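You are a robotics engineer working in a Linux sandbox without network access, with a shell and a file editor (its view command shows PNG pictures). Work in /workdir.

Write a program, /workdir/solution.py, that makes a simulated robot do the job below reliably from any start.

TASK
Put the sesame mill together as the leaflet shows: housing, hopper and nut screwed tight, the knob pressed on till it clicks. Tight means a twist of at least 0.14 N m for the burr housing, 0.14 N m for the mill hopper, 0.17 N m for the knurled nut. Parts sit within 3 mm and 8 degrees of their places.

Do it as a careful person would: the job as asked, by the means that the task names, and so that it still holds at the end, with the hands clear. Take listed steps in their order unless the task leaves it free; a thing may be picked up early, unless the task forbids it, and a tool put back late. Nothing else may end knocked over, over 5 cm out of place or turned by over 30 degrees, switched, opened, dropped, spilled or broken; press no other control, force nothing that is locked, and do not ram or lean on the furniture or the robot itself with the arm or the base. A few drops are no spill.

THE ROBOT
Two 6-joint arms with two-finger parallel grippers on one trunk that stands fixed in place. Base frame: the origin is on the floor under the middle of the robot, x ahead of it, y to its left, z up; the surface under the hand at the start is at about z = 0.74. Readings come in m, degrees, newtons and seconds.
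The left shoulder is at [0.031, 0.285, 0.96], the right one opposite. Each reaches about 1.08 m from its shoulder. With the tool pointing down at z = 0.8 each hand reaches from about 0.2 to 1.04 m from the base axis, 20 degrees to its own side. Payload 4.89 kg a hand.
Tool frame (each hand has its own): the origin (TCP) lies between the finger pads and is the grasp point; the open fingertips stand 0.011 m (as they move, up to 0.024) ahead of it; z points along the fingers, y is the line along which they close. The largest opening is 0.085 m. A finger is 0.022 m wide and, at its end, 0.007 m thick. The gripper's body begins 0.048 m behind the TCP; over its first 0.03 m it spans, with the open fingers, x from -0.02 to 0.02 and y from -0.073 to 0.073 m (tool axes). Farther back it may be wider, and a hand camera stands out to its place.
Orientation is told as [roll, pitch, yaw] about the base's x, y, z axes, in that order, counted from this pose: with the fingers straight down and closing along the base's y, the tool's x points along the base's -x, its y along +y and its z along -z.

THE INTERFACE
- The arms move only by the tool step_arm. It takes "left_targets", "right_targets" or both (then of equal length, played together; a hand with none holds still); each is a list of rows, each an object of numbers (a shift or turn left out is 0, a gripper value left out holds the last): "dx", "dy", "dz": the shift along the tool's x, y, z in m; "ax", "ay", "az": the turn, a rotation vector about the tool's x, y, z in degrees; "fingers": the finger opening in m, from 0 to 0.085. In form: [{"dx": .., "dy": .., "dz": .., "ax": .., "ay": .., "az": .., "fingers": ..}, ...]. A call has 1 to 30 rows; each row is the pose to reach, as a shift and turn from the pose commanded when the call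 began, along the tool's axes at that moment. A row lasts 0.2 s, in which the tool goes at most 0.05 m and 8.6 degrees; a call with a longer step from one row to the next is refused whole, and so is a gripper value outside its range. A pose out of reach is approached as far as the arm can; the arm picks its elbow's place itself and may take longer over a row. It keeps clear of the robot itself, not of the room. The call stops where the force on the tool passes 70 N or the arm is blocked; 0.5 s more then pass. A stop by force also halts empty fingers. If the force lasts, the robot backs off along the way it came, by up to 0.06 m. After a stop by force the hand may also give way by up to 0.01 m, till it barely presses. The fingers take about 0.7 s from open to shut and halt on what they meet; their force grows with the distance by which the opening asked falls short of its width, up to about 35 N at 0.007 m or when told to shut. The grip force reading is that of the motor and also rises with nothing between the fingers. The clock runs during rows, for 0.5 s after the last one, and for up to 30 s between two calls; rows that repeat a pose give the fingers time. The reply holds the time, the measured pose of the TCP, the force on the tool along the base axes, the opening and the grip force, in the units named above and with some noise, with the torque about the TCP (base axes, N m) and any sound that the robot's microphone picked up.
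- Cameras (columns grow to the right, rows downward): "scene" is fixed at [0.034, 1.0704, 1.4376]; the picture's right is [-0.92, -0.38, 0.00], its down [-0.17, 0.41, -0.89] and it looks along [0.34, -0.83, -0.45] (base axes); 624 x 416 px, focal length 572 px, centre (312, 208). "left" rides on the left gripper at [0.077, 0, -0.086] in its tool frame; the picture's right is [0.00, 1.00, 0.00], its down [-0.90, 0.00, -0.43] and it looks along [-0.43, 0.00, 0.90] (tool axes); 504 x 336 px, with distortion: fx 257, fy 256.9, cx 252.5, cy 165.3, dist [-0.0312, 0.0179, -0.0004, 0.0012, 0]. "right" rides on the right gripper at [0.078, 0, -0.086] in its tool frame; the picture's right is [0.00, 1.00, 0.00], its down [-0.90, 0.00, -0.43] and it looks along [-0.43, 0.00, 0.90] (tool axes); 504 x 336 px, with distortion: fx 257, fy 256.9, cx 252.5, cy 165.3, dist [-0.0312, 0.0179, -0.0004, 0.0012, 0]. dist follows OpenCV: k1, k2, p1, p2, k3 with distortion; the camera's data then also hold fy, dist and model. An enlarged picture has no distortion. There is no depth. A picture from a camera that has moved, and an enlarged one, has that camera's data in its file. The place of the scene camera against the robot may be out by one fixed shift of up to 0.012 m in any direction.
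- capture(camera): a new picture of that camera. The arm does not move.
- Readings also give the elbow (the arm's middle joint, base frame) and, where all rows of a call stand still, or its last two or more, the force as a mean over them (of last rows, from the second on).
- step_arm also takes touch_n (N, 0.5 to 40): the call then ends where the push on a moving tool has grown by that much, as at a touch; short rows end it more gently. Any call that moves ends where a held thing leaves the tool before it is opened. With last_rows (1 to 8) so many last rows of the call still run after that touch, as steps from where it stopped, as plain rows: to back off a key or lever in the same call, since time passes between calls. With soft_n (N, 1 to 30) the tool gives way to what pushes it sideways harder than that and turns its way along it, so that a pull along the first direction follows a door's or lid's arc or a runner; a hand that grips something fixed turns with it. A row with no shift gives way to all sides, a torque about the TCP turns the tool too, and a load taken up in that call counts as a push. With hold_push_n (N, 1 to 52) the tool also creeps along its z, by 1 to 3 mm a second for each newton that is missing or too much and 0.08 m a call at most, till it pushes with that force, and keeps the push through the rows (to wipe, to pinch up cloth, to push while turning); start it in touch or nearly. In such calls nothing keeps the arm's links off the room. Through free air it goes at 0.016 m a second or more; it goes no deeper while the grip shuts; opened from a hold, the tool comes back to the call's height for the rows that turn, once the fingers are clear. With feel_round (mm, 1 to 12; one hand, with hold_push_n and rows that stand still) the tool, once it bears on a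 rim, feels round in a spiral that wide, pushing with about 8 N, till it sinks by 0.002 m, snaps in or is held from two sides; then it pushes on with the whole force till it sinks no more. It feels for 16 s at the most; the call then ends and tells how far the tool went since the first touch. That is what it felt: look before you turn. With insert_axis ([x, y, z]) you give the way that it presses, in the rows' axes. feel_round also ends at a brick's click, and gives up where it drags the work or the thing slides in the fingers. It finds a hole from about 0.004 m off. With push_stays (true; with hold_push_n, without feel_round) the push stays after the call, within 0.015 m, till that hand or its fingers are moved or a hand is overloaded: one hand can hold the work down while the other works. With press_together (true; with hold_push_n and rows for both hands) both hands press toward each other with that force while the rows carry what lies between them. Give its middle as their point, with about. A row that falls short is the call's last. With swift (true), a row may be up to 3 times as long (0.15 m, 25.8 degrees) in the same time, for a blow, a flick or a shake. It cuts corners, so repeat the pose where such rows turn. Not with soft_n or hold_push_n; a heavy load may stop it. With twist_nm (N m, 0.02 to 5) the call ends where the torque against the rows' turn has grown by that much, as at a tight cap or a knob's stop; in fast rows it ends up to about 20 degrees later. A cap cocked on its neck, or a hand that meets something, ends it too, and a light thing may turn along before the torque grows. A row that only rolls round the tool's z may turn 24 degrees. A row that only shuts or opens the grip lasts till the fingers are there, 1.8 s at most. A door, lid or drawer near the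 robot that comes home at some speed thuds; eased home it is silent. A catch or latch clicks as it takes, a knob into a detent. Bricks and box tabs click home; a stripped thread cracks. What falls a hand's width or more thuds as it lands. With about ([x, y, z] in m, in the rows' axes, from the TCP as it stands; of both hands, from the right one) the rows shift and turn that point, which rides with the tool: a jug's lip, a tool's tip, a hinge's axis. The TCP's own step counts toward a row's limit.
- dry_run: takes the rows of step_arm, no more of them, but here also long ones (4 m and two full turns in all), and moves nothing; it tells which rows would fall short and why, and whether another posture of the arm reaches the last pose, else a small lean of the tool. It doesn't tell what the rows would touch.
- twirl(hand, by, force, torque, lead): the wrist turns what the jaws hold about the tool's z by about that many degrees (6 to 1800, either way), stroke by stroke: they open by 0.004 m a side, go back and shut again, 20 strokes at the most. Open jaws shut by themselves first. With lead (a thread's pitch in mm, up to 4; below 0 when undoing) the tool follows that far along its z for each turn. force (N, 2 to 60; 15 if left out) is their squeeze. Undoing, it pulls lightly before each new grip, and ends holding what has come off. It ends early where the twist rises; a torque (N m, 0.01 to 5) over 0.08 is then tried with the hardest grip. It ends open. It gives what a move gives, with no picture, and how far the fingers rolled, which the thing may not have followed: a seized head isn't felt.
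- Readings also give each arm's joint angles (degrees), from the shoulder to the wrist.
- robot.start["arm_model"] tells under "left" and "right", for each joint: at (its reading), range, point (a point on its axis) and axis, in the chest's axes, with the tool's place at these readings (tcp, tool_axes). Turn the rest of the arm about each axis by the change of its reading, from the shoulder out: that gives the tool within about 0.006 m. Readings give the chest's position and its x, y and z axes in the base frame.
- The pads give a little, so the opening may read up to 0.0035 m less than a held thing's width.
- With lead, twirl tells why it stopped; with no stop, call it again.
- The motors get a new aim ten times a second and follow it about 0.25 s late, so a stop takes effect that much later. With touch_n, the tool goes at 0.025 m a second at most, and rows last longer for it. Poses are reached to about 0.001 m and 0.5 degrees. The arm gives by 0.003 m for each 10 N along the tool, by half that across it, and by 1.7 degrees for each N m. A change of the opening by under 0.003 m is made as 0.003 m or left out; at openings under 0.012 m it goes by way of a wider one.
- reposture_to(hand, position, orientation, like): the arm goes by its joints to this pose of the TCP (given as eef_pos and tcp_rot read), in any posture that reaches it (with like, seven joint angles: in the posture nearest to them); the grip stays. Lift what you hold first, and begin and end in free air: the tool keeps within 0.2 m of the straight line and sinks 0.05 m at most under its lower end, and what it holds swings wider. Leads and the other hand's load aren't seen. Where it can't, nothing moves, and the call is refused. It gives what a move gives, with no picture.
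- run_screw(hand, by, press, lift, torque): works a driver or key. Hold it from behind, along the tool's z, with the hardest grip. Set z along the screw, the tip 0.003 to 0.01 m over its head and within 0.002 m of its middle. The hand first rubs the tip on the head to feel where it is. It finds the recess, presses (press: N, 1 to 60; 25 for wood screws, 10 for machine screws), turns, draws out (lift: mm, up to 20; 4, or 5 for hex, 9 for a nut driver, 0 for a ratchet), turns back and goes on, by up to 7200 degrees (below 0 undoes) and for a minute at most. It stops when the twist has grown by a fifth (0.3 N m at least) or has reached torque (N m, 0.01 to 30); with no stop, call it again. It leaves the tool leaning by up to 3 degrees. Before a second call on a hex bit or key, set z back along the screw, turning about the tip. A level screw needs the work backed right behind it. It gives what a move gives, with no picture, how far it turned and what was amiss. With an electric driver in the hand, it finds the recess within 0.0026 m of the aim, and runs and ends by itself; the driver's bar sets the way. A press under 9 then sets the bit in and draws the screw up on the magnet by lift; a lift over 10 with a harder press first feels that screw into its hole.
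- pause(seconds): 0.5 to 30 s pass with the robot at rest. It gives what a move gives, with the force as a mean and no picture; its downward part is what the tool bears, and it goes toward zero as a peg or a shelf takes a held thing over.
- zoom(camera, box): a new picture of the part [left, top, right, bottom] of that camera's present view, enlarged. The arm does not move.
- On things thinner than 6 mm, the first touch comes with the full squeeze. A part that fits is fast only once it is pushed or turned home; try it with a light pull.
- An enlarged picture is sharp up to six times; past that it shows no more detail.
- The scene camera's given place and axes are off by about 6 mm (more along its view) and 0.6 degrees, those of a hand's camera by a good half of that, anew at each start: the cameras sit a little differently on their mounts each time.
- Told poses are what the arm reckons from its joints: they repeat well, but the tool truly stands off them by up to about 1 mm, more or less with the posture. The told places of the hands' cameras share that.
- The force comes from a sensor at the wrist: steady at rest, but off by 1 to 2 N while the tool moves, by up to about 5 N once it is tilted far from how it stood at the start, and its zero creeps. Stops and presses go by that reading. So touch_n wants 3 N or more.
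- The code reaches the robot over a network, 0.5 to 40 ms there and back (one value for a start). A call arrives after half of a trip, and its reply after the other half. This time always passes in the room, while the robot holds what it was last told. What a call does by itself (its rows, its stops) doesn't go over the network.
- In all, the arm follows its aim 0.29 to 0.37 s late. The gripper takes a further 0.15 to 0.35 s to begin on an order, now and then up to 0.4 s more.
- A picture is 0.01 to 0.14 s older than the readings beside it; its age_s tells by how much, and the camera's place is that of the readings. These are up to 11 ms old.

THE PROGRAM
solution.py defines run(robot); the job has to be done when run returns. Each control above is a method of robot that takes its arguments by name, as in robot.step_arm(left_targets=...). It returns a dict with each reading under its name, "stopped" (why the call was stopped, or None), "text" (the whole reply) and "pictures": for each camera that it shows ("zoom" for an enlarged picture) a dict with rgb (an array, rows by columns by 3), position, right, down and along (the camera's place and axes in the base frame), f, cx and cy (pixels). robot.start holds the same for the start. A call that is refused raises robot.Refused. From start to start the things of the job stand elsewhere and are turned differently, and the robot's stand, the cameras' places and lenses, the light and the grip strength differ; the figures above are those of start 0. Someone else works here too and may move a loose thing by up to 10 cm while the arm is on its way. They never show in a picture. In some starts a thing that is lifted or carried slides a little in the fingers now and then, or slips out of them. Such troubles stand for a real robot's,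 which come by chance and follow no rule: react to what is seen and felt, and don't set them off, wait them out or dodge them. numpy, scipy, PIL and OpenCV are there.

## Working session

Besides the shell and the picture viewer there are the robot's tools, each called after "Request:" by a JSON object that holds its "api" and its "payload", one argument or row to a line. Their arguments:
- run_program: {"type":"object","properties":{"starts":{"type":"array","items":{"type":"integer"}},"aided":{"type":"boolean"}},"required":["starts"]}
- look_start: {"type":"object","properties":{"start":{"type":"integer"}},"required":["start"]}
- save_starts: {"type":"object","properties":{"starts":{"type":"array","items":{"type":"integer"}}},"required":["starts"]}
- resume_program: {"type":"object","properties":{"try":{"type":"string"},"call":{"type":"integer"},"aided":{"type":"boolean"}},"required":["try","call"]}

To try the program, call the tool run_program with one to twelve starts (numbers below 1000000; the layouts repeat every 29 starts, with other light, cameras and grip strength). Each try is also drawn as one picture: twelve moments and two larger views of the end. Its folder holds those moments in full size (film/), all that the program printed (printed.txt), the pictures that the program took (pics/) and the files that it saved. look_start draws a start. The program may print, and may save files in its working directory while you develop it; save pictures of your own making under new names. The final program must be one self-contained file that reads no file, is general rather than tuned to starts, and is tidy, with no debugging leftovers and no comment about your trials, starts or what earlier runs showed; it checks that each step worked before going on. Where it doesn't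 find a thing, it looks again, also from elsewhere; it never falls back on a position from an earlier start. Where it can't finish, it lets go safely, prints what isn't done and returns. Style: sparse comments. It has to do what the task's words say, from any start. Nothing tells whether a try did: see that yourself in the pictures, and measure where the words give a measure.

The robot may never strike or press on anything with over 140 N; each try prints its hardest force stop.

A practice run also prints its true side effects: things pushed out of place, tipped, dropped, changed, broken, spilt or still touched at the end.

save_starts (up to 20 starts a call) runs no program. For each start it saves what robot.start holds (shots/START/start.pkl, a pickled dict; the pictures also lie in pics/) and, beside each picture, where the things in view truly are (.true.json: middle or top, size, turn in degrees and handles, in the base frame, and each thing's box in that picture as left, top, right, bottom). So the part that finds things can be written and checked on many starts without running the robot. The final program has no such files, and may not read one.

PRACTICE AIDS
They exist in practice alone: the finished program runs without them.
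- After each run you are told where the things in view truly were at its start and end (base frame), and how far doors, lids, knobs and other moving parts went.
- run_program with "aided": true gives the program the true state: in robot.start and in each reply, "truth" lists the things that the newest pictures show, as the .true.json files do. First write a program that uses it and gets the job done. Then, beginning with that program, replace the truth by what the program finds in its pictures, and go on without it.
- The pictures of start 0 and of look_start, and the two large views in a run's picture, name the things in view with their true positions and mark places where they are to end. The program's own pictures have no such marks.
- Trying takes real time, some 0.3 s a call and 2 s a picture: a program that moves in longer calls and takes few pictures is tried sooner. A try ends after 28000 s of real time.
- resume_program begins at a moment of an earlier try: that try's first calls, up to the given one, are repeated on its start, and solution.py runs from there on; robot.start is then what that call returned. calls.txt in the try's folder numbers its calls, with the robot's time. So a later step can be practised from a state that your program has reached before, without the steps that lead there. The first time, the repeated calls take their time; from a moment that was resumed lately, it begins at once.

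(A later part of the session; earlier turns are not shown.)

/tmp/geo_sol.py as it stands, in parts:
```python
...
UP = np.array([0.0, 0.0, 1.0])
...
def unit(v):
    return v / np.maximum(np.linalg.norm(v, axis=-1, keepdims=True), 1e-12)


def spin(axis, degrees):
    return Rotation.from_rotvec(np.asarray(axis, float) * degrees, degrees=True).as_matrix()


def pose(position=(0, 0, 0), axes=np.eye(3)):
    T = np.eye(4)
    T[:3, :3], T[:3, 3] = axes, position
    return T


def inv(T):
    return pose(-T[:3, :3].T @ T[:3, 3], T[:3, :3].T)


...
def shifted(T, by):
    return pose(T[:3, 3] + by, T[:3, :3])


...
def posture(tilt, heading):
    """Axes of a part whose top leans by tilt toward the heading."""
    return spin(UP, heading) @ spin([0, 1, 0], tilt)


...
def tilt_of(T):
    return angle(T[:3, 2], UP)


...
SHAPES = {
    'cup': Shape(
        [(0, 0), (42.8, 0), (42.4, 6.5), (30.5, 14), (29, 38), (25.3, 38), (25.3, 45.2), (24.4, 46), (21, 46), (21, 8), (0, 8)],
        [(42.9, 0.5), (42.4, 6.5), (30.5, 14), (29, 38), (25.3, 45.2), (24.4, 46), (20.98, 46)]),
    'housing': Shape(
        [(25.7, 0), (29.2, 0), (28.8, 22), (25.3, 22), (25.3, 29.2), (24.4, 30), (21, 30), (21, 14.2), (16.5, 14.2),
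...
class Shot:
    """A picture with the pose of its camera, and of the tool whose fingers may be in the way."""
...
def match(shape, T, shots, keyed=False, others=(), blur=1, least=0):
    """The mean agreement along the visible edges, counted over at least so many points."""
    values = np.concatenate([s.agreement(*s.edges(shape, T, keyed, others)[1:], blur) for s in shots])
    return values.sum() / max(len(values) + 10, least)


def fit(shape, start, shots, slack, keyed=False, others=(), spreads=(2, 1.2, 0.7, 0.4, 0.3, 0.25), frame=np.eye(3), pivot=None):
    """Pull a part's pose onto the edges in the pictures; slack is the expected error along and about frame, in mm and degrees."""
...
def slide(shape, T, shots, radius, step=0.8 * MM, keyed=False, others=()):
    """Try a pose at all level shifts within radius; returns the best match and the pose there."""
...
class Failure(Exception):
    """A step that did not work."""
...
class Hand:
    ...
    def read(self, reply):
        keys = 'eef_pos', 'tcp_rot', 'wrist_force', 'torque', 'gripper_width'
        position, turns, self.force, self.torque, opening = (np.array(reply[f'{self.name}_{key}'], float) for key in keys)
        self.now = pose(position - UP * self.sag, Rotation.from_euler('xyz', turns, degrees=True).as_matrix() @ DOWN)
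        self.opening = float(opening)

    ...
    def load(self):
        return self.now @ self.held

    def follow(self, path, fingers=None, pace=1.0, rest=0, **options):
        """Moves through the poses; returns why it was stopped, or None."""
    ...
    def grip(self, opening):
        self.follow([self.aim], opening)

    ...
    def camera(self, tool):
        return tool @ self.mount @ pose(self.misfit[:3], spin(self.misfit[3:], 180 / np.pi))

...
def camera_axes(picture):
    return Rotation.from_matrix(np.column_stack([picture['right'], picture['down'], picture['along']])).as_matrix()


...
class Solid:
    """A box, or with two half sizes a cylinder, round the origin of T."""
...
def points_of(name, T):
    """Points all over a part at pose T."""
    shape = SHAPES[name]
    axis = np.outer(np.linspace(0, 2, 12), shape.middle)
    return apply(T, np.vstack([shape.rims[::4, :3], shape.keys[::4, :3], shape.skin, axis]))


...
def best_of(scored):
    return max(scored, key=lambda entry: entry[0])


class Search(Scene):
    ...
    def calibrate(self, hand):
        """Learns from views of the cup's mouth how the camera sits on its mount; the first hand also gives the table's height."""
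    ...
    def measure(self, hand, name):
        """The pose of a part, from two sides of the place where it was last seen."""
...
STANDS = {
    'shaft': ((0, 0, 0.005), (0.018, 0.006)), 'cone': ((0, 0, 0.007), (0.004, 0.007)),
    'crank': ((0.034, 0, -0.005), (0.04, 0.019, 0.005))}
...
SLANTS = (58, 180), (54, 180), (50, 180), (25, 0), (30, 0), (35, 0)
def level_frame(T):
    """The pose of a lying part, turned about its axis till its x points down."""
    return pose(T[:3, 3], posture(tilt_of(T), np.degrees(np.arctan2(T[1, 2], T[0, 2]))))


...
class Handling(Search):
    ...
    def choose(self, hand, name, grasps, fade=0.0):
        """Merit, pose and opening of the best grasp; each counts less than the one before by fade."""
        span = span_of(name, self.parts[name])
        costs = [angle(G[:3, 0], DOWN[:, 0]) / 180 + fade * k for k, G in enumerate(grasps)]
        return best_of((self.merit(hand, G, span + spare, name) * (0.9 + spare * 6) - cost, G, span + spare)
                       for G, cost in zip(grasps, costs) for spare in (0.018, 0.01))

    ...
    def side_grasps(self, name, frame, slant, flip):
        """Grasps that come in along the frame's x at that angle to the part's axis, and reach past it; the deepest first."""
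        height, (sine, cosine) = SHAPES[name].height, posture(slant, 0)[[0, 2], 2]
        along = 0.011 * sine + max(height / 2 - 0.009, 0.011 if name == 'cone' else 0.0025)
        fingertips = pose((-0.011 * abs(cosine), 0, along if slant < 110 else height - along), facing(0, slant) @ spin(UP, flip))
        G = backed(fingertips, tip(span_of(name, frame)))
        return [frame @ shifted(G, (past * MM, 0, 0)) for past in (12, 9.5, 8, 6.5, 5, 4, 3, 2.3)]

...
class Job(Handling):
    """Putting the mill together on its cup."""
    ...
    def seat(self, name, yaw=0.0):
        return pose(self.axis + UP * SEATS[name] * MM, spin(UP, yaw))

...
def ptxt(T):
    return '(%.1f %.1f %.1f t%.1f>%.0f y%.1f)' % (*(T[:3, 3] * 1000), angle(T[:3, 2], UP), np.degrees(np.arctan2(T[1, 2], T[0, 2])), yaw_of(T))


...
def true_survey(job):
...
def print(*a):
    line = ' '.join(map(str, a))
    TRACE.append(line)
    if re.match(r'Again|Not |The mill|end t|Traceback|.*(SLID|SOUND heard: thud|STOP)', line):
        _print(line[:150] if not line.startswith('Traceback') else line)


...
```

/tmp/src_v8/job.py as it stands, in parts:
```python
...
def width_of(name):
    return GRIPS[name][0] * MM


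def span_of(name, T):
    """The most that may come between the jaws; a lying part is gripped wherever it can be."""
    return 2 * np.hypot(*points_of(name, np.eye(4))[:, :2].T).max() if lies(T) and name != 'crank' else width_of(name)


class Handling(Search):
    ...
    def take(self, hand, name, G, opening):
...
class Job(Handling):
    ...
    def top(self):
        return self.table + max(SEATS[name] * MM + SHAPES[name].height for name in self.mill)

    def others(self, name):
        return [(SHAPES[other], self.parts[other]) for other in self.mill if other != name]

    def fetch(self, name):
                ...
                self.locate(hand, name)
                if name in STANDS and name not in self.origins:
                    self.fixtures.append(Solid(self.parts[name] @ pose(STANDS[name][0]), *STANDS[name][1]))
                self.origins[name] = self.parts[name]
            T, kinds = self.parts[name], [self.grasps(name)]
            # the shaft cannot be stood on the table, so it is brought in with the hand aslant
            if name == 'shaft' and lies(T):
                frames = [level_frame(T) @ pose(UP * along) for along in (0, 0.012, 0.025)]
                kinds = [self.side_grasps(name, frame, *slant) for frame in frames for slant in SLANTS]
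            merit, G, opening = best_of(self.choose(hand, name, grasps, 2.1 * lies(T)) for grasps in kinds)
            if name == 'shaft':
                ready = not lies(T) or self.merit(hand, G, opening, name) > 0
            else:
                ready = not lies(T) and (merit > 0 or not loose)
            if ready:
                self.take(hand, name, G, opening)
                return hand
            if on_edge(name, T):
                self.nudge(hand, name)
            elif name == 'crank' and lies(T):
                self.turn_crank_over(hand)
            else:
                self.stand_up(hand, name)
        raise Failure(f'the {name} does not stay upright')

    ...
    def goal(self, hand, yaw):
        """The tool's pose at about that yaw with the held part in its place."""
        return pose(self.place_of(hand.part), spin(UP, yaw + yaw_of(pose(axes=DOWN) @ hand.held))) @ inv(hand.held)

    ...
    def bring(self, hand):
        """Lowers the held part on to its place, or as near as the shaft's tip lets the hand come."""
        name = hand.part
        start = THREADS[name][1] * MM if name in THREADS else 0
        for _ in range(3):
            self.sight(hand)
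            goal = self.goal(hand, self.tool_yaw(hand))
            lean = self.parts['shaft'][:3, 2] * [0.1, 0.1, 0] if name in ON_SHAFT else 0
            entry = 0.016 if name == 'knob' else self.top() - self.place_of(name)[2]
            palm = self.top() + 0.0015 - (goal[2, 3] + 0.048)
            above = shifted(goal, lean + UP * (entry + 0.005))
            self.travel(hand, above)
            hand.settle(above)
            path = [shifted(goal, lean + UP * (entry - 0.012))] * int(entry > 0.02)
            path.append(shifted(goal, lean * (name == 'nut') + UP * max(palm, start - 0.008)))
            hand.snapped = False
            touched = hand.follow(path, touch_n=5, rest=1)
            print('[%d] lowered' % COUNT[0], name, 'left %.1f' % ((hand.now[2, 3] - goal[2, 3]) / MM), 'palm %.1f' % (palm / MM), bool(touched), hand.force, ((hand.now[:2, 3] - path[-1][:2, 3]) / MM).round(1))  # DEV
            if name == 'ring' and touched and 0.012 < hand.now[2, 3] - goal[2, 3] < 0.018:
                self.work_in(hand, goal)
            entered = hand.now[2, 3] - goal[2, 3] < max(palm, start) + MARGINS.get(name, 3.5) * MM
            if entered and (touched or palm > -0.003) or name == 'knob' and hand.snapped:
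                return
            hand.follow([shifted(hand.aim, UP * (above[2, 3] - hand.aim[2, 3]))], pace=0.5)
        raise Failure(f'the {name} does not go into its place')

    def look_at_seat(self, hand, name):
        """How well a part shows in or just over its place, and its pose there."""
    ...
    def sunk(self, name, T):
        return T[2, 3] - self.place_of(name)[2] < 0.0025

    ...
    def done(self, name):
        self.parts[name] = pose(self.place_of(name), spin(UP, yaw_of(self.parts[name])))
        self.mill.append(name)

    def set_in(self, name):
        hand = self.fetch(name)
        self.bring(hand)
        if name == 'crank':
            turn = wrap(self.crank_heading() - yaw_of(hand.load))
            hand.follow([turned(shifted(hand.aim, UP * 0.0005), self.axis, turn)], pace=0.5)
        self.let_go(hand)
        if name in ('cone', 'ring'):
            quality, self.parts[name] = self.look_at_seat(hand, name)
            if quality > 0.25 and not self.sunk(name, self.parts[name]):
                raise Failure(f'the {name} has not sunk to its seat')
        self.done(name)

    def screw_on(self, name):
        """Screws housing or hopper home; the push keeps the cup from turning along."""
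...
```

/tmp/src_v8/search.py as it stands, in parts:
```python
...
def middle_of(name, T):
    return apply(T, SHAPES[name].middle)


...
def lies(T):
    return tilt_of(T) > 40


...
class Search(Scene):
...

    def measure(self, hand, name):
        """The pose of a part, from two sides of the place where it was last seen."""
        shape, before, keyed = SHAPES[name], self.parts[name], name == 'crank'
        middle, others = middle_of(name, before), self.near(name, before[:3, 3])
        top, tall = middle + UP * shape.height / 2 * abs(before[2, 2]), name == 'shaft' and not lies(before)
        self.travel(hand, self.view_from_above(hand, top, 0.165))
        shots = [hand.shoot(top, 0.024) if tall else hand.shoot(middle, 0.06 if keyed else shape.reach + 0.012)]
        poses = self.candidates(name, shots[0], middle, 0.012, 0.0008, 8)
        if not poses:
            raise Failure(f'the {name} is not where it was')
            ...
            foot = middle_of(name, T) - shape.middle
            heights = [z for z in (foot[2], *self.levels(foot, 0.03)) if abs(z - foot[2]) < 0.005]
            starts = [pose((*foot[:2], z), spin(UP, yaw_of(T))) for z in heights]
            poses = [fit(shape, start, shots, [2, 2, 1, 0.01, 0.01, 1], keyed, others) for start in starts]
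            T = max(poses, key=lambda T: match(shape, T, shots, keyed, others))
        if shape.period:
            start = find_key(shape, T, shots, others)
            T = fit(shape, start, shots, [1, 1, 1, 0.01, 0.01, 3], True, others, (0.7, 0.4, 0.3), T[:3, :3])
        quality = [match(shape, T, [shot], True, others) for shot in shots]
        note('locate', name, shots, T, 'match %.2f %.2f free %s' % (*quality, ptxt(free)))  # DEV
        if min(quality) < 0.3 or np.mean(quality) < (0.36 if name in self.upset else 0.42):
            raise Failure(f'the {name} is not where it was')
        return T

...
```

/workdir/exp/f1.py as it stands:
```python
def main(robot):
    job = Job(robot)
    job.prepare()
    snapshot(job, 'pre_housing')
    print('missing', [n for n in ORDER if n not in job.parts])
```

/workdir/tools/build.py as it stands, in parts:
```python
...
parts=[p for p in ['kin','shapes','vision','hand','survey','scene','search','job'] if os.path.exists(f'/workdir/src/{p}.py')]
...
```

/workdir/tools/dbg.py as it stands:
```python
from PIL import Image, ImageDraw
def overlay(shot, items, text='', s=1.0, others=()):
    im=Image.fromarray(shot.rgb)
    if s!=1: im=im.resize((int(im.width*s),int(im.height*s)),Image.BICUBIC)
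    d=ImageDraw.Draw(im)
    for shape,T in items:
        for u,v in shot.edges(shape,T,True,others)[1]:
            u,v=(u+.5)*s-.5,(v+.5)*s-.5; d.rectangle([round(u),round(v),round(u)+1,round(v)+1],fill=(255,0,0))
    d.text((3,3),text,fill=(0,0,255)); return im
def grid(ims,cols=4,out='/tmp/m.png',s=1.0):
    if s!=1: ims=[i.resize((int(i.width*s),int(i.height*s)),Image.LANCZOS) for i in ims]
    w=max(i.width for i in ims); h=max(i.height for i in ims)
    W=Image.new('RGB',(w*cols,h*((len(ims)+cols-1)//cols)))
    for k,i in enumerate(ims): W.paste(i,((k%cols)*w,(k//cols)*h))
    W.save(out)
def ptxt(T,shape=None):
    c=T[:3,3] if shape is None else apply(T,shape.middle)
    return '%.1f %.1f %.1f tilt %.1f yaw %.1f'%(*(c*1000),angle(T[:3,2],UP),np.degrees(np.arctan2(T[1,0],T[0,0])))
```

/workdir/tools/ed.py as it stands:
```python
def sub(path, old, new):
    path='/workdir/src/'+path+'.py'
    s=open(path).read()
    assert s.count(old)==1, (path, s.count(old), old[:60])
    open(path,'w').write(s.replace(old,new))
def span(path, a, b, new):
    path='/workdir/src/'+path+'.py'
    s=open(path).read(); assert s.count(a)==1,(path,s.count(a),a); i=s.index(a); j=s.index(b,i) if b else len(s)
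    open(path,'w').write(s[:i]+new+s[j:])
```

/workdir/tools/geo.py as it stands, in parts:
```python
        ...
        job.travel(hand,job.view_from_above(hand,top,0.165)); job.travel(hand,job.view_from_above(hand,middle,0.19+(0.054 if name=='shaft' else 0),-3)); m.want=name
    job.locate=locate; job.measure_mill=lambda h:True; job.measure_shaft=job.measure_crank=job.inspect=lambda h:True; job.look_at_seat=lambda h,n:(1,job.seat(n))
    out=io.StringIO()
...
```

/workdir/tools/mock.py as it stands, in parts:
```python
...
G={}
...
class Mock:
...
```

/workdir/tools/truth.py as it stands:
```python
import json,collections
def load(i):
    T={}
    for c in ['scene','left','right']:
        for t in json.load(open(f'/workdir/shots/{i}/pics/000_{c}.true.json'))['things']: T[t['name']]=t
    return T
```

```bash
cd /workdir && python tools/build.py --exp exp/f1.py --out /tmp/geo_sol.py && cat > /tmp/t140.py <<'EOF'
import sys, time, json
args=sys.argv[1:]; sys.argv=['x']
exec(open('/workdir/tools/mock.py').read().split("if __name__")[0])
def ground(n,px):
    j=json.load(open(f'/workdir/runs/049_start140/pics/{n}_zoom.json')); e=np.array(j['position'])
    r=np.array(j['right'])*(px[0]-j['cx'])/j['f']+np.array(j['down'])*(px[1]-j['cy'])/j['f']+j['along']
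    return e+r*(0.745-e[2])/r[2]
def lying(n,collar,tipp):
    a,b=ground(n,collar),ground(n,tipp); d=unit(b-a); h=np.degrees(np.arctan2(d[1],d[0]))
    T=pose((0,0,0),posture(92,h)); return pose(np.r_[a[:2],0.747]-T[:3,2]*0.012,T[:3,:3])
cases={234:lying(234,(358,88),(135,150)),252:lying(252,(232,10),(273,238)),282:lying(282,(169,77),(349,210)),421:lying(421,(171,67),(365,190))}
m=Mock(24); job=Job(m); G['TRUTH']=[load(24)]; m.start['truth']=list(load(24).values()); true_survey(job)
print({n:ptxt(T) for n,T in job.parts.items()}, job.boards)
n='shaft'; job.fixtures.append(Solid(job.parts[n]@pose(STANDS[n][0]),*STANDS[n][1])); job.origins[n]=job.parts[n]
job.mill.append('housing'); job.parts['housing']=job.seat('housing',90); job.upset.add(n)
if __name__=='__main__':
  for k,T in cases.items():
    job.parts[n]=T; print(k,ptxt(T))
    for hand in job.hands:
        frames=[level_frame(T)@pose(UP*a) for a in (0,0.012,0.025)]
        kinds=[job.side_grasps(n,F,*s) for F in frames for s in SLANTS]
        merit,Gp,op=best_of(job.choose(hand,n,g,2.1) for g in kinds)
        print('  ',hand.name,'chosen %.1f true %.1f'%(merit,job.merit(hand,Gp,op,n)),'max',max(round(job.merit(hand,g,0.032,n),1) for gs in kinds for g in gs))
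        if k>234: print('     ',[[round(job.merit(hand,g,0.032,n)) for g in gs[2:]] for gs in kinds[:6:3]])
EOF
SOL=/tmp/geo_sol.py python /tmp/t140.py
```

```text
{'cup': '(503.0 -60.0 740.0 t0.0>0 y-118.0)', 'shaft': '(556.0 154.0 749.3 t0.0>0 y-91.0)', 'cone': '(419.0 273.0 748.9 t0.0>0 y-82.0)', 'ring': '(460.0 446.0 740.0 t0.0>0 y-130.0)', 'sleeve': '(507.0 112.0 748.5 t0.0>0 y103.0)', 'lid': '(558.0 -172.0 744.5 t0.0>0 y-162.0)', 'crank': '(567.9 -253.0 758.9 t0.0>0 y-88.0)', 'housing': '(580.0 81.0 745.0 t0.0>0 y-121.0)', 'hopper': '(331.0 -428.0 747.0 t0.0>0 y174.0)', 'nut': '(466.0 -381.0 748.5 t0.0>0 y-11.0)', 'knob': '(418.0 -486.9 749.7 t81.0>-118 y-118.0)'} [(0.468, 0.236, -1.0), (0.48, -0.326, 2.0)]
234 (546.3 85.3 747.4 t92.0>-75 y105.0)
   left chosen -6.6 true -6.0 max -2.7
   right chosen -6.6 true -6.0 max -2.7
252 (510.4 25.4 747.4 t92.0>11 y-169.2)
   left chosen -0.7 true 12.6 max 13.0
      [[-2, 0, 8, 10, 13, 13], [-116, -115, -114, -113, -113, -113]]
   right chosen -2.9 true 10.5 max 10.9
      [[-2, 0, 6, 8, 10, 11], [-1018, -1018, -1018, -1018, -1018, -1018]]
282 (532.0 -6.9 747.4 t92.0>55 y-125.5)
   left chosen 5.4 true 14.1 max 18.0
      [[-2, 0, 14, 16, 18, 18], [-10, -9, -8, -8, -7, -7]]
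   right chosen 3.5 true 12.4 max 16.1
      [[-2, 0, 12, 14, 16, 16], [-1018, -1018, -1018, -1018, -1018, -1018]]
421 (557.3 15.4 747.4 t92.0>59 y-121.3)
   left chosen 5.3 true 14.3 max 18.0
      [[-2, 0, 14, 16, 18, 18], [-4, -2, -1, 0, 8, 10]]
   right chosen 4.0 true 12.9 max 16.7
      [[-2, 0, 13, 15, 17, 17], [-1018, -1018, -1018, -1018, -1018, -1018]]
```

```bash
cd /workdir && cat > /tmp/r140.py <<'EOF'
__name__='lib'
exec(open('/tmp/t140.py').read())
exec(open('/workdir/tools/dbg.py').read())
import glob
RUN='/workdir/runs/049_start140/pics/'
def pic(n,cam='zoom'):
    j=json.load(open(RUN+f'{n:03d}_{cam}.json')); j['rgb']=cv2.imread(RUN+f'{n:03d}_{cam}.png')[...,::-1].copy(); return j
queue=[]
def mkshoot(hand):
    def shoot(*a):
        p=pic(queue.pop(0)); C=pose(p['position'],camera_axes(p)); tool=shifted(C@inv(hand.mount),-UP*hand.sag)
        return Shot(p,hand.camera(tool),tool,0.03)
    return shoot
job.travel=lambda *a:None; job.park=lambda *a:None
for hand,ns in zip(job.hands,([23,26,29,31,35,37],[41,44,47,49,53,55])):
    hand.misfit=np.zeros(6); hand.sag=0
for hand,ns in zip(job.hands,([23,26,29,31,35,37],[41,44,47,49,53,55])):
    hand.shoot=mkshoot(hand); queue[:]=ns; job.calibrate(hand); print(hand.name,(hand.misfit*1000).round(1),hand.sag,job.table)
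ims=[]
G['note']=lambda tag,name,shots,T,text='',quiet=False:(ims.extend(overlay(s,[(SHAPES[name],T)],text) for s in shots))
for k,ns,hand in((234,(234,237),job.left),(252,(252,254),job.left),(252,(264,266),job.left),(282,(282,284),job.right),(421,(421,423),job.left),(421,(431,433),job.left)):
    job.parts[n]=cases[k]; queue[:]=ns
    try: T=job.measure(hand,n)
    except Failure as e: print(e); continue
    job.parts[n]=T
    frames=[level_frame(T)@pose(UP*a) for a in (0,0.012,0.025)]
    kinds=[job.side_grasps(n,F,*s) for F in frames for s in SLANTS]
    merit,Gp,op=best_of(job.choose(hand,n,g,2.1) for g in kinds)
    print(ns,ptxt(T),'lowest %.1f'%((points_of(n,T)[:,2].min()-job.table)*1000),'chosen %.1f true %.1f'%(merit,job.merit(hand,Gp,op,n)),[round(job.merit(hand,g,0.032,n)) for g in kinds[0]],flush=True)
grid(ims,4,s=0.75)
EOF
SOL=/tmp/geo_sol.py python /tmp/r140.py
```

```text
{'cup': '(503.0 -60.0 740.0 t0.0>0 y-118.0)', 'shaft': '(556.0 154.0 749.3 t0.0>0 y-91.0)', 'cone': '(419.0 273.0 748.9 t0.0>0 y-82.0)', 'ring': '(460.0 446.0 740.0 t0.0>0 y-130.0)', 'sleeve': '(507.0 112.0 748.5 t0.0>0 y103.0)', 'lid': '(558.0 -172.0 744.5 t0.0>0 y-162.0)', 'crank': '(567.9 -253.0 758.9 t0.0>0 y-88.0)', 'housing': '(580.0 81.0 745.0 t0.0>0 y-121.0)', 'hopper': '(331.0 -428.0 747.0 t0.0>0 y174.0)', 'nut': '(466.0 -381.0 748.5 t0.0>0 y-11.0)', 'knob': '(418.0 -486.9 749.7 t81.0>-118 y-118.0)'} [(0.468, 0.236, -1.0), (0.48, -0.326, 2.0)]
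calibrate left 6 [ -1.7    2.68  -3.85  -3.97   7.54   1.27 504.06 -59.38 785.83] 0.112
left [-1.7  2.7 -3.9 -4.   7.5  1.3] 0 0.7398267518824786
calibrate right 6 [ -2.19  -2.39   4.86  -1.45   5.57   4.34 503.57 -58.89 786.92] 0.151
right [-2.2 -2.4  4.9 -1.4  5.6  4.3] 0.0010888516479177213 0.7398267518824786
(234, 237) 549.9 86.6 742.7 tilt 91.4 yaw 172.2 lowest -4.2 chosen -10.0 true -7.2 [-10, -7, -6, -4, -3, -3, -2, -2]
(252, 254) 511.1 26.2 747.2 tilt 92.5 yaw 106.1 lowest -0.4 chosen -4.0 true 9.4 [-6, -4, -2, -1, 0, 0, 9, 11]
(264, 266) 511.1 24.3 749.2 tilt 93.3 yaw 109.4 lowest 0.4 chosen -5.1 true 10.3 [-5, -3, -3, -2, -1, 0, 0, 10]
(282, 284) 534.0 -8.2 741.5 tilt 92.6 yaw 150.7 lowest -6.3 chosen -12.7 true -9.8 [-12, -10, -8, -7, -5, -4, -3, -3]
(421, 423) 560.5 13.1 742.0 tilt 93.0 yaw 155.1 lowest -6.3 chosen -12.1 true -9.9 [-12, -10, -8, -7, -5, -4, -3, -2]
(431, 433) 560.3 13.3 742.6 tilt 92.8 yaw 153.5 lowest -5.3 chosen -11.3 true -9.1 [-11, -9, -7, -6, -4, -3, -2, -2]
```

View /tmp/m.png

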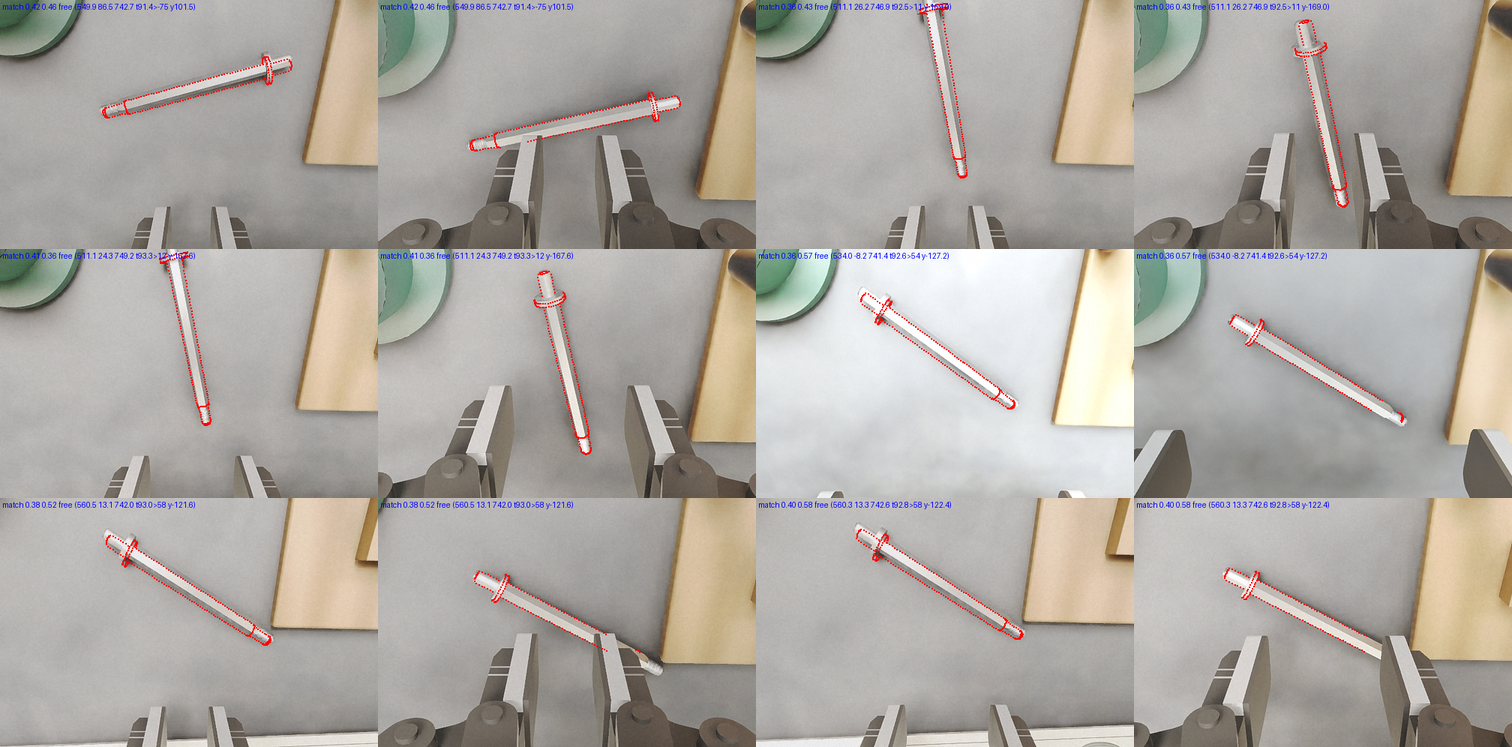

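```bash
cd /workdir && grep -n "quality = \[match" -B6 -A6 src/search.py | cut -c1-150; cat > /tmp/e.py <<'EOF'
exec(open('/workdir/tools/ed.py').read())
sub('search', """    def measure(self, hand, name):
""", """    def grounded(self, name, T, shots, others):
        \"\"\"The pose of a lying part, fitted anew at the height of its rest where inner edges or shadows have drawn it off.\"\"\"
        shape, points = SHAPES[name], points_of(name, T)
        levels = {z for point in points[::25] for z in self.levels(point, 0.003)}
        gap, lean = points[:, 2].min() - min(levels), 92.5 - tilt_of(T)
        if name == 'shaft' and len(levels) == 1 and abs(lean) < 3 and gap < 0.004:
            T = pose(middle_of(name, T), spin(unit(np.cross(UP, T[:3, 2])), lean) @ T[:3, :3]) @ pose(-shape.middle)
        elif gap > -0.002:
            return T
        T = shifted(T, UP * (min(levels) - points_of(name, T)[:, 2].min()))
        T = slide(shape, T, shots, 0.006, 0.0004, True, others)[1]
        return fit(shape, T, shots, [1, 1, 0.01, 0.01, 0.01, 2], True, others, (0.7, 0.4, 0.3))

    def measure(self, hand, name):
""")
sub('search', """        quality = [match(shape, T, [shot], True, others) for shot in shots]
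""", """        quality = [match(shape, T, [shot], True, others) for shot in shots]
        if lies(T):
            T = self.grounded(name, T, shots, others)
""")
sub('job', """                kinds = [self.side_grasps(name, frame, *slant) for frame in frames for slant in SLANTS]
""", """                kinds = [self.side_grasps(name, frame, *slant) for frame in frames for slant in SLANTS]
                free = [[G for G in grasps if self.merit(hand, G, span_of(name, T) + 0.01, name) > 0.5] for grasps in kinds]
                kinds = [grasps for grasps in free if grasps] or kinds
""")
sub('job', """            if ready:
                self.take(hand, name, G, opening)
""", """            if ready:
                self.take(hand, name, G if loose else shifted(G, UP * max(self.lowest() - G[2, 3], 0)), opening)
""")
sub('job', """    def others(self, name):
""", """    def lowest(self):
        \"\"\"The height of the TCP at which the gripper's body just clears the top of the mill.\"\"\"
        return self.top() + 0.0015 - 0.048

    def others(self, name):
""")
sub('job', """            palm = self.top() + 0.0015 - (goal[2, 3] + 0.048)
""", """            palm = self.lowest() - goal[2, 3]
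""")
span('job', """        if name in ('cone', 'ring'):
""", """        self.done(name)

    def screw_on""", """        if name in ('cone', 'ring'):
            self.see_home(hand, name)
""")
sub('job', """    def set_in(self, name):
""", """    def see_home(self, hand, name):
        \"\"\"Checks that a burr that was let go has sunk to its seat; one that sticks is pressed down with the fingertips.\"\"\"
        above, opening = hand.aim, hand.opening
        for force in (0, 6, 12):
            if force:
                hand.grip(max(width_of(name) - 0.009, 0.013))
                hand.follow([shifted(above, UP * (self.lowest() - 0.001 - above[2, 3]))], touch_n=force, rest=2)
                hand.follow([above], pace=0.5)
                hand.grip(opening)
            quality, self.parts[name] = self.look_at_seat(hand, name)
            if quality <= 0.25 or self.sunk(name, self.parts[name]):
                return
        raise Failure(f'the {name} has not sunk to its seat')

    def set_in(self, name):
""")
EOF
python /tmp/e.py; cat tools/ed.py; grep -n "def set_in" -A16 src/job.py | cut -c1-170;  python tools/build.py --exp exp/f1.py --out /tmp/geo_sol.py && SOL=/tmp/geo_sol.py python /tmp/r140.py | tail -6
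```

```text
284-            starts = [pose((*foot[:2], z), spin(UP, yaw_of(T))) for z in heights]
285-            poses = [fit(shape, start, shots, [2, 2, 1, 0.01, 0.01, 1], keyed, others) for start in starts]
286-            T = max(poses, key=lambda T: match(shape, T, shots, keyed, others))
287-        if shape.period:
288-            start = find_key(shape, T, shots, others)
289-            T = fit(shape, start, shots, [1, 1, 1, 0.01, 0.01, 3], True, others, (0.7, 0.4, 0.3), T[:3, :3])
290:        quality = [match(shape, T, [shot], True, others) for shot in shots]
291-        note('locate', name, shots, T, 'match %.2f %.2f free %s' % (*quality, ptxt(free)))  # DEV
292-        if min(quality) < 0.3 or np.mean(quality) < (0.36 if name in self.upset else 0.42):
293-            raise Failure(f'the {name} is not where it was')
294-        return T
295-
296-    def locate(self, hand, name):
def sub(path, old, new):
    path='/workdir/src/'+path+'.py'
    s=open(path).read()
    assert s.count(old)==1, (path, s.count(old), old[:60])
    open(path,'w').write(s.replace(old,new))
def span(path, a, b, new):
    path='/workdir/src/'+path+'.py'
    s=open(path).read(); assert s.count(a)==1,(path,s.count(a),a); i=s.index(a); j=s.index(b,i) if b else len(s)
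    open(path,'w').write(s[:i]+new+s[j:])
542:    def set_in(self, name):
543-        hand = self.fetch(name)
544-        self.bring(hand)
545-        if name == 'crank':
546-            turn = wrap(self.crank_heading() - yaw_of(hand.load))
547-            hand.follow([turned(shifted(hand.aim, UP * 0.0005), self.axis, turn)], pace=0.5)
548-        self.let_go(hand)
549-        if name in ('cone', 'ring'):
550-            self.see_home(hand, name)
551-        self.done(name)
552-
553-    def screw_on(self, name):
554-        """Screws housing or hopper home; the push keeps the cup from turning along."""
555-        hand = self.fetch(name)
556-        self.bring(hand)
557-        snapshot(self, name + '_on')  # DEV
558-        self.mill.append(name)
(234, 237) 547.7 84.9 747.6 tilt 92.5 yaw 158.3 lowest -0.0 chosen -6.7 true -6.1 [-6, -6, -5, -5, -4, -3, -3, -3]
(252, 254) 510.9 26.1 747.5 tilt 92.5 yaw 106.1 lowest 0.0 chosen -2.7 true 10.6 [-6, -4, -2, -1, 0, 8, 11, 11]
(264, 266) 511.0 26.0 747.6 tilt 92.5 yaw 107.0 lowest -0.0 chosen -2.6 true 10.7 [-6, -4, -2, -1, 0, 8, 11, 11]
(282, 284) 531.4 -7.0 747.6 tilt 92.5 yaw 150.5 lowest 0.0 chosen 3.0 true 11.9 [-6, -4, -2, -1, 12, 14, 16, 16]
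(421, 423) 557.9 13.6 747.6 tilt 92.5 yaw 154.4 lowest -0.0 chosen 4.9 true 13.8 [-6, -4, -2, -1, 14, 16, 18, 18]
(431, 433) 557.9 14.2 747.5 tilt 92.5 yaw 153.0 lowest 0.0 chosen 4.7 true 13.7 [-6, -4, -2, -1, 14, 16, 18, 18]
```

View /tmp/m.png

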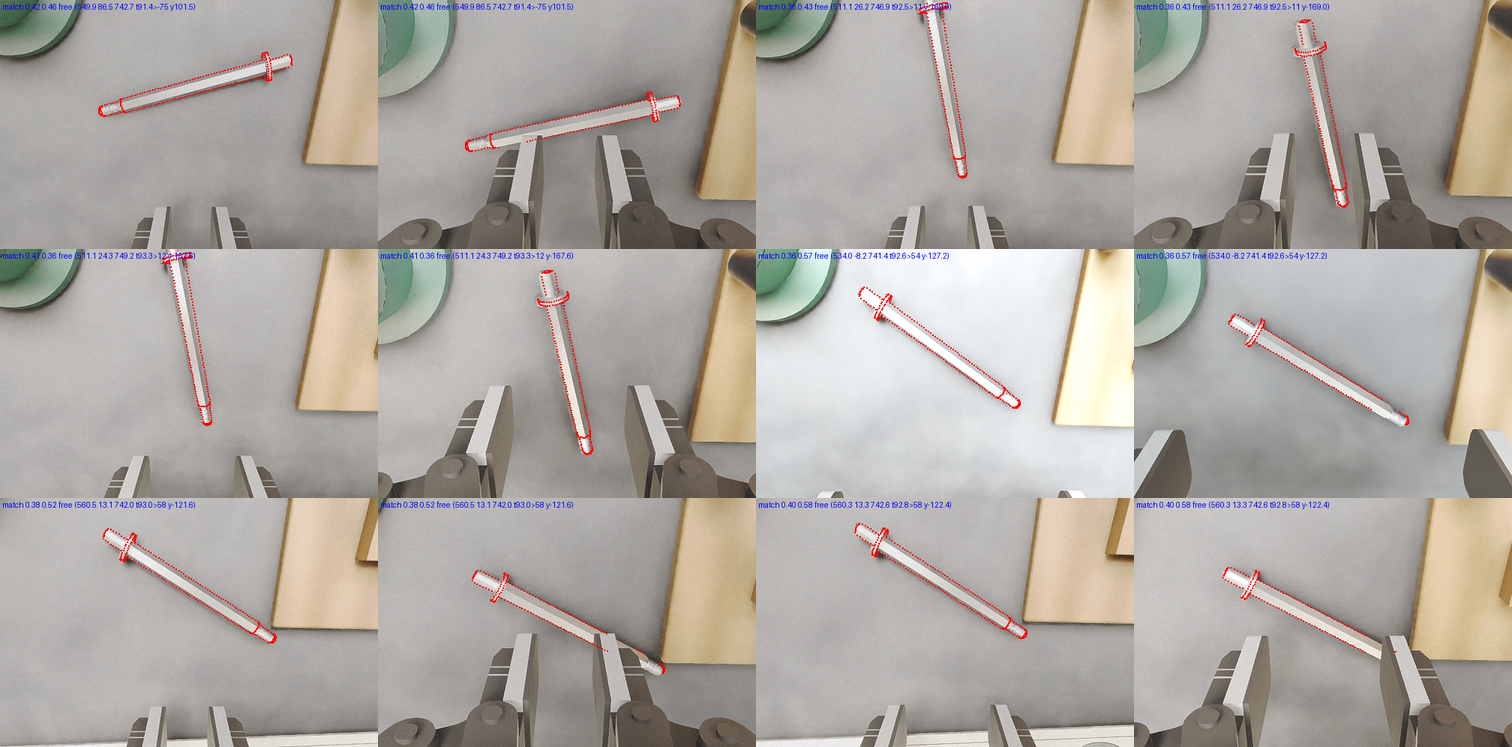

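```bash
cd /workdir && cat > /tmp/e.py <<'EOF'
exec(open('/workdir/tools/ed.py').read())
sub('search', """        if lies(T):
            T = self.grounded(name, T, shots, others)
""", "")
sub('search', """            raise Failure(f'the {name} is not where it was')
        return T
""", """            raise Failure(f'the {name} is not where it was')
        return self.grounded(name, T, shots, others) if lies(T) else T
""")
EOF
python /tmp/e.py; sed -n 205,231p runs/049_start140/calls.txt | awk '{printf "%s:%s:%s ", $1,$2,$4}'; echo; grep -h "take shaft\|took shaft\|shaft.*width\|grip.*shaft" runs/04*/trace.txt | cut -c1-200 | tail -25; sed -n 124p src/job.py; python tools/build.py --exp exp/f1.py --out /tmp/geo_sol.py; cat > /tmp/gaps.py <<'EOF'
import sys, pickle, glob, os
sys.argv=['x']
exec(open('/workdir/tools/mock.py').read().split("class Mock")[0])
for d in sorted(glob.glob('/workdir/runs/04[367]_*')):
    if not os.path.exists(d+'/log.pkl'): continue
    out=[]
    for n,tag,name,shots,T,text in pickle.load(open(d+'/log.pkl','rb')):
        if tag=='locate' and lies(T): out.append('%s:%.0f:%.1f'%(name,tilt_of(T),points_of(name,T)[:,2].min()*1000-740))
    print(d[14:],*out,flush=True)
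EOF
SOL=/tmp/geo_sol.py timeout 60 python /tmp/gaps.py
```

```text
205:385.3:zoom 206:395.2:step_arm 207:396.2:step_arm 208:397.8:step_arm 209:398.9:step_arm 210:400.3:step_arm 211:401.6:step_arm 212:407.3:step_arm 213:407.3:zoom 214:408.5:step_arm 215:410.1:step_arm 216:411.4:step_arm 217:412.3:step_arm 218:415.0:step_arm 219:415.0:zoom 220:418.0:step_arm 221:418.0:zoom 222:427.1:step_arm 223:428.1:step_arm 224:429.2:step_arm 225:430.4:step_arm 226:431.6:step_arm 227:432.5:step_arm 228:439.3:step_arm 229:440.3:step_arm 230:440.4:zoom 231:443.4:step_arm 
[728] gripped shaft 0.0072 merit 18.0 (628.1 174.0 846.4 t0.0>0 y0.7)
[763] gripped shaft 0.008 merit 15.8 (694.5 157.7 767.0 t29.2>-151 y28.9)
[412] gripped shaft 0.0073 merit 18.0 (641.5 153.9 846.3 t0.2>89 y-1.4)
[482] gripped shaft 0.0 merit 17.3 (672.3 199.8 781.2 t34.3>180 y0.4)
[495] gripped shaft 0.0 merit 17.8 (661.4 198.3 781.0 t36.1>-179 y1.4)
[508] gripped shaft 0.0079 merit 2.5 (673.6 199.7 776.1 t34.2>-180 y-0.9)
[145] gripped shaft 0.0072 merit 18.0 (587.7 112.3 845.7 t0.1>34 y-11.3)
[151] gripped shaft 0.0073 merit 18.0 (641.2 154.4 845.3 t0.1>38 y-6.7)
[153] gripped shaft 0.0072 merit 18.0 (613.5 235.9 848.0 t0.2>-18 y8.8)
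[149] gripped shaft 0.007 merit 18.0 (658.7 194.5 845.9 t0.2>170 y16.1)
[146] gripped shaft 0.0072 merit 18.0 (527.9 125.7 846.0 t0.0>0 y2.3)
[152] gripped shaft 0.0073 merit 18.0 (626.7 173.1 846.4 t0.2>67 y3.8)
[154] gripped shaft 0.0068 merit 18.0 (723.6 200.1 846.4 t0.2>62 y-1.4)
[185] gripped shaft 0.0071 merit 18.0 (607.4 189.2 846.2 t0.2>-180 y0.5)
[275] gripped shaft 0.0071 merit 13.0 (529.0 183.2 773.7 t47.1>-177 y3.7)
[392] gripped shaft 0.0069 merit 18.0 (532.9 184.5 777.9 t35.0>-177 y2.4)
[202] gripped shaft 0.0071 merit 18.0 (616.5 225.9 846.6 t0.4>34 y0.4)
[146] gripped shaft 0.0073 merit 18.0 (610.9 309.6 846.1 t0.4>110 y5.6)
[151] gripped shaft 0.0073 merit 18.0 (676.2 135.3 845.2 t0.3>-82 y7.7)
[153] gripped shaft 0.0068 merit 18.0 (652.1 96.6 845.6 t0.2>88 y-1.6)
[147] gripped shaft 0.0066 merit 18.0 (690.5 293.8 846.1 t0.3>81 y-8.7)
[148] gripped shaft 0.0068 merit 18.0 (611.3 271.0 845.9 t0.5>-178 y2.3)
[468] gripped shaft 0.0071 merit 18.0 (651.6 96.6 843.8 t0.3>167 y-12.9)
[597] gripped shaft 0.032 merit 15.7 (693.0 86.7 772.5 t47.9>-176 y-176.1)
[609] gripped shaft 0.0071 merit 17.8 (687.5 86.4 776.8 t29.5>-176 y3.8)
        note('held', hand.part, [shot], T, '%s match %.2f %s -> %s kept %.2f' % ('kept' if np.linalg.norm((inv(shot.tool) @ T - before)[[0, 2], 3]) < 0.0015 else 'SLID', quality, ptxt(pose(axes=DOWN) @ hand.held), ptxt(pose(axes=DOWN) @ inv(shot.tool) @ T), match(shape, poses[-1], [shot], True)))  # DEV
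043_start101 knob:83:0.7
043_start107 knob:85:1.4
043_start88 knob:84:1.3 knob:84:1.7
043_start90 knob:85:10.8
043_start93 knob:85:2.3
043_start94 knob:81:1.2
043_start97 knob:82:1.6 knob:63:0.4
043_start98 shaft:104:-4.6 shaft:101:2.6 shaft:93:12.2 knob:81:0.6 knob:84:9.7
046_start109 sleeve:91:1.5 knob:83:9.6
046_start110 knob:84:1.3
046_start112 knob:81:10.1
046_start113 knob:83:1.4
046_start114 ring:180:0.6 ring:86:1.8 knob:84:0.7
046_start115
047_start26 sleeve:90:0.2 sleeve:90:-0.3 sleeve:90:-0.4 knob:84:-0.2 knob:83:0.1 knob:80:0.3 knob:81:-0.1 shaft:91:-2.0 shaft:96:-7.1 shaft:83:-0.3 shaft:83:-0.4
047_start28 crank:176:0.6 crank:176:-2.8
```

```bash
cd /workdir && cat > /tmp/e.py <<'EOF'
exec(open('/workdir/tools/ed.py').read())
sub('search', """        if name == 'shaft' and len(levels) == 1 and abs(lean) < 3 and gap < 0.004:
""", """        propped = len(levels) > 1 or gap > 0.004 or abs(lean) > (10 if self.gap(name, points) > 0.004 else 3)
        if name == 'shaft' and not propped:
""")
EOF
python /tmp/e.py; python tools/build.py --exp exp/f1.py --out /tmp/geo_sol.py
sed 's/job.look_at_seat=lambda h,n:(1,job.seat(n))/cnt=[]; job.look_at_seat=lambda h,n:(cnt.append(n), (1,shifted(job.seat(n),UP*0.004*(cnt.count(n) in (1,2,3,4)))))[1]/' tools/geo.py > /tmp/geo2.py
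(SOL=/tmp/geo_sol.py timeout 100 python /tmp/geo2.py 22 > /tmp/g1.txt 2>&1 &); SOL=/tmp/geo_sol.py python /tmp/r140.py | tail -6; SOL=/tmp/geo_sol.py N=8 timeout 60 python -u tools/cover.py shaft:92; cat /tmp/g1.txt | cut -c1-400; python tools/build.py --final; awk 'length>132 {print FNR": "length}' solution.py; md5sum solution.py
```

```text
(234, 237) 547.7 84.9 747.6 tilt 92.5 yaw 158.3 lowest -0.0 chosen -6.7 true -6.1 [-6, -6, -5, -5, -4, -3, -3, -3]
(252, 254) 510.9 26.1 747.5 tilt 92.5 yaw 106.1 lowest 0.0 chosen -2.7 true 10.6 [-6, -4, -2, -1, 0, 8, 11, 11]
(264, 266) 511.0 26.0 747.6 tilt 92.5 yaw 107.0 lowest -0.0 chosen -2.6 true 10.7 [-6, -4, -2, -1, 0, 8, 11, 11]
(282, 284) 531.4 -7.0 747.6 tilt 92.5 yaw 150.5 lowest 0.0 chosen 3.0 true 11.9 [-6, -4, -2, -1, 12, 14, 16, 16]
(421, 423) 557.9 13.6 747.6 tilt 92.5 yaw 154.4 lowest -0.0 chosen 4.9 true 13.8 [-6, -4, -2, -1, 14, 16, 18, 18]
(431, 433) 557.9 14.2 747.5 tilt 92.5 yaw 153.0 lowest 0.0 chosen 4.7 true 13.7 [-6, -4, -2, -1, 14, 16, 18, 18]
shaft:92 n 5 bad 0 awful 0 nudged 0 steps 1.2 15s
22 ok rows 1862 calls 301 slack 16.0 ('knob', 'right', '(431.0 -406.0 781.7 t0.0>-94 y0.0)', 'take', 'fetch') leaflet 47 ('housing',) [] ['Again: the cone has not sunk to its seat.', 'Again: the ring has not sunk to its seat.'] 14s
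0bc215e6203650d432a59c2b2838980d  solution.py
```

Request:
{"api": "run_program", "payload": {
  "starts": [140]
}}

```text
start 140: the program ran to its end; ended at 973 s after 528 calls; force stops 0; side effects: none; picture: runs/050_start140/film.png
truly, at the start (base frame, m): mill cup middle [0.503, -0.06, 0.763], turned -118.0 degrees; mill shaft middle [0.556, 0.154, 0.803], turned -91.0 degrees; cone burr middle [0.419, 0.273, 0.762], turned -82.0 degrees; ring burr middle [0.46, 0.446, 0.752], turned -130.0 degrees; spacer sleeve middle [0.507, 0.112, 0.771], turned 103.0 degrees; hopper lid middle [0.558, -0.172, 0.753], turned -162.0 degrees; mill crank middle [0.569, -0.285, 0.768], turned -88.0 degrees; burr housing middle [0.58, 0.081, 0.76], turned -121.0 degrees; mill hopper middle [0.331, -0.428, 0.772], turned 174.0 degrees; knurled nut middle [0.466, -0.381, 0.757], turned -11.0 degrees; crank knob middle [0.411, -0.499, 0.752], turned -118.0 degrees; mill leaflet middle [0.782, -0.002, 0.873], turned -87.0 degrees; crank board middle [0.48, -0.326, 0.749], turned -88.0 degrees; burr board middle [0.468, 0.236, 0.752], turned -91.0 degrees; napkin middle [0.562, -0.794, 0.763], its own corners [[0.57, -0.81, 0.74], [0.653, -0.778, 0.741], [0.503, -0.775, 0.793], [0.468, -0.75, 0.741]], 15% lying open
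truly, at the end (base frame, m): mill cup middle [0.505, -0.058, 0.763], turned -125.0 degrees; ring burr middle [0.505, -0.058, 0.804], turned 163.0 degrees; spacer sleeve middle [0.505, -0.057, 0.841], turned 76.0 degrees; hopper lid middle [0.505, -0.057, 0.852], turned -162.0 degrees; mill crank middle [0.507, -0.024, 0.872], turned 85.0 degrees; burr housing middle [0.505, -0.058, 0.793], turned 164.0 degrees; mill hopper middle [0.505, -0.058, 0.825], turned 103.0 degrees; knurled nut middle [0.504, -0.055, 0.884], turned 161.0 degrees; crank knob middle [0.51, 0.01, 0.881], turned -136.0 degrees; crank board middle [0.48, -0.326, 0.749], turned -88.0 degrees; napkin middle [0.562, -0.794, 0.763], its own corners [[0.57, -0.81, 0.74], [0.653, -0.778, 0.741], [0.503, -0.775, 0.793], [0.468, -0.75, 0.741]], 15% lying open
Again: the nut slipped out.
Again: the knob slipped out.
The mill is put together.
```

```bash
cd /workdir && md5sum solution.py && ls -l --time-style=full-iso runs/050_start140/film.png runs/049_start140/film.png runs/049_start116/film.png runs/049_start119/film.png runs/049_start131/film.png runs/049_start133/film.png | awk '{print $7,$9}'
```

```text
0bc215e6203650d432a59c2b2838980d  solution.py
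00:00:00.000000000 runs/049_start116/film.png
00:00:00.000000000 runs/049_start119/film.png
00:00:00.000000000 runs/049_start131/film.png
00:00:00.000000000 runs/049_start133/film.png
00:00:00.000000000 runs/049_start140/film.png
00:00:00.000000000 runs/050_start140/film.png
```

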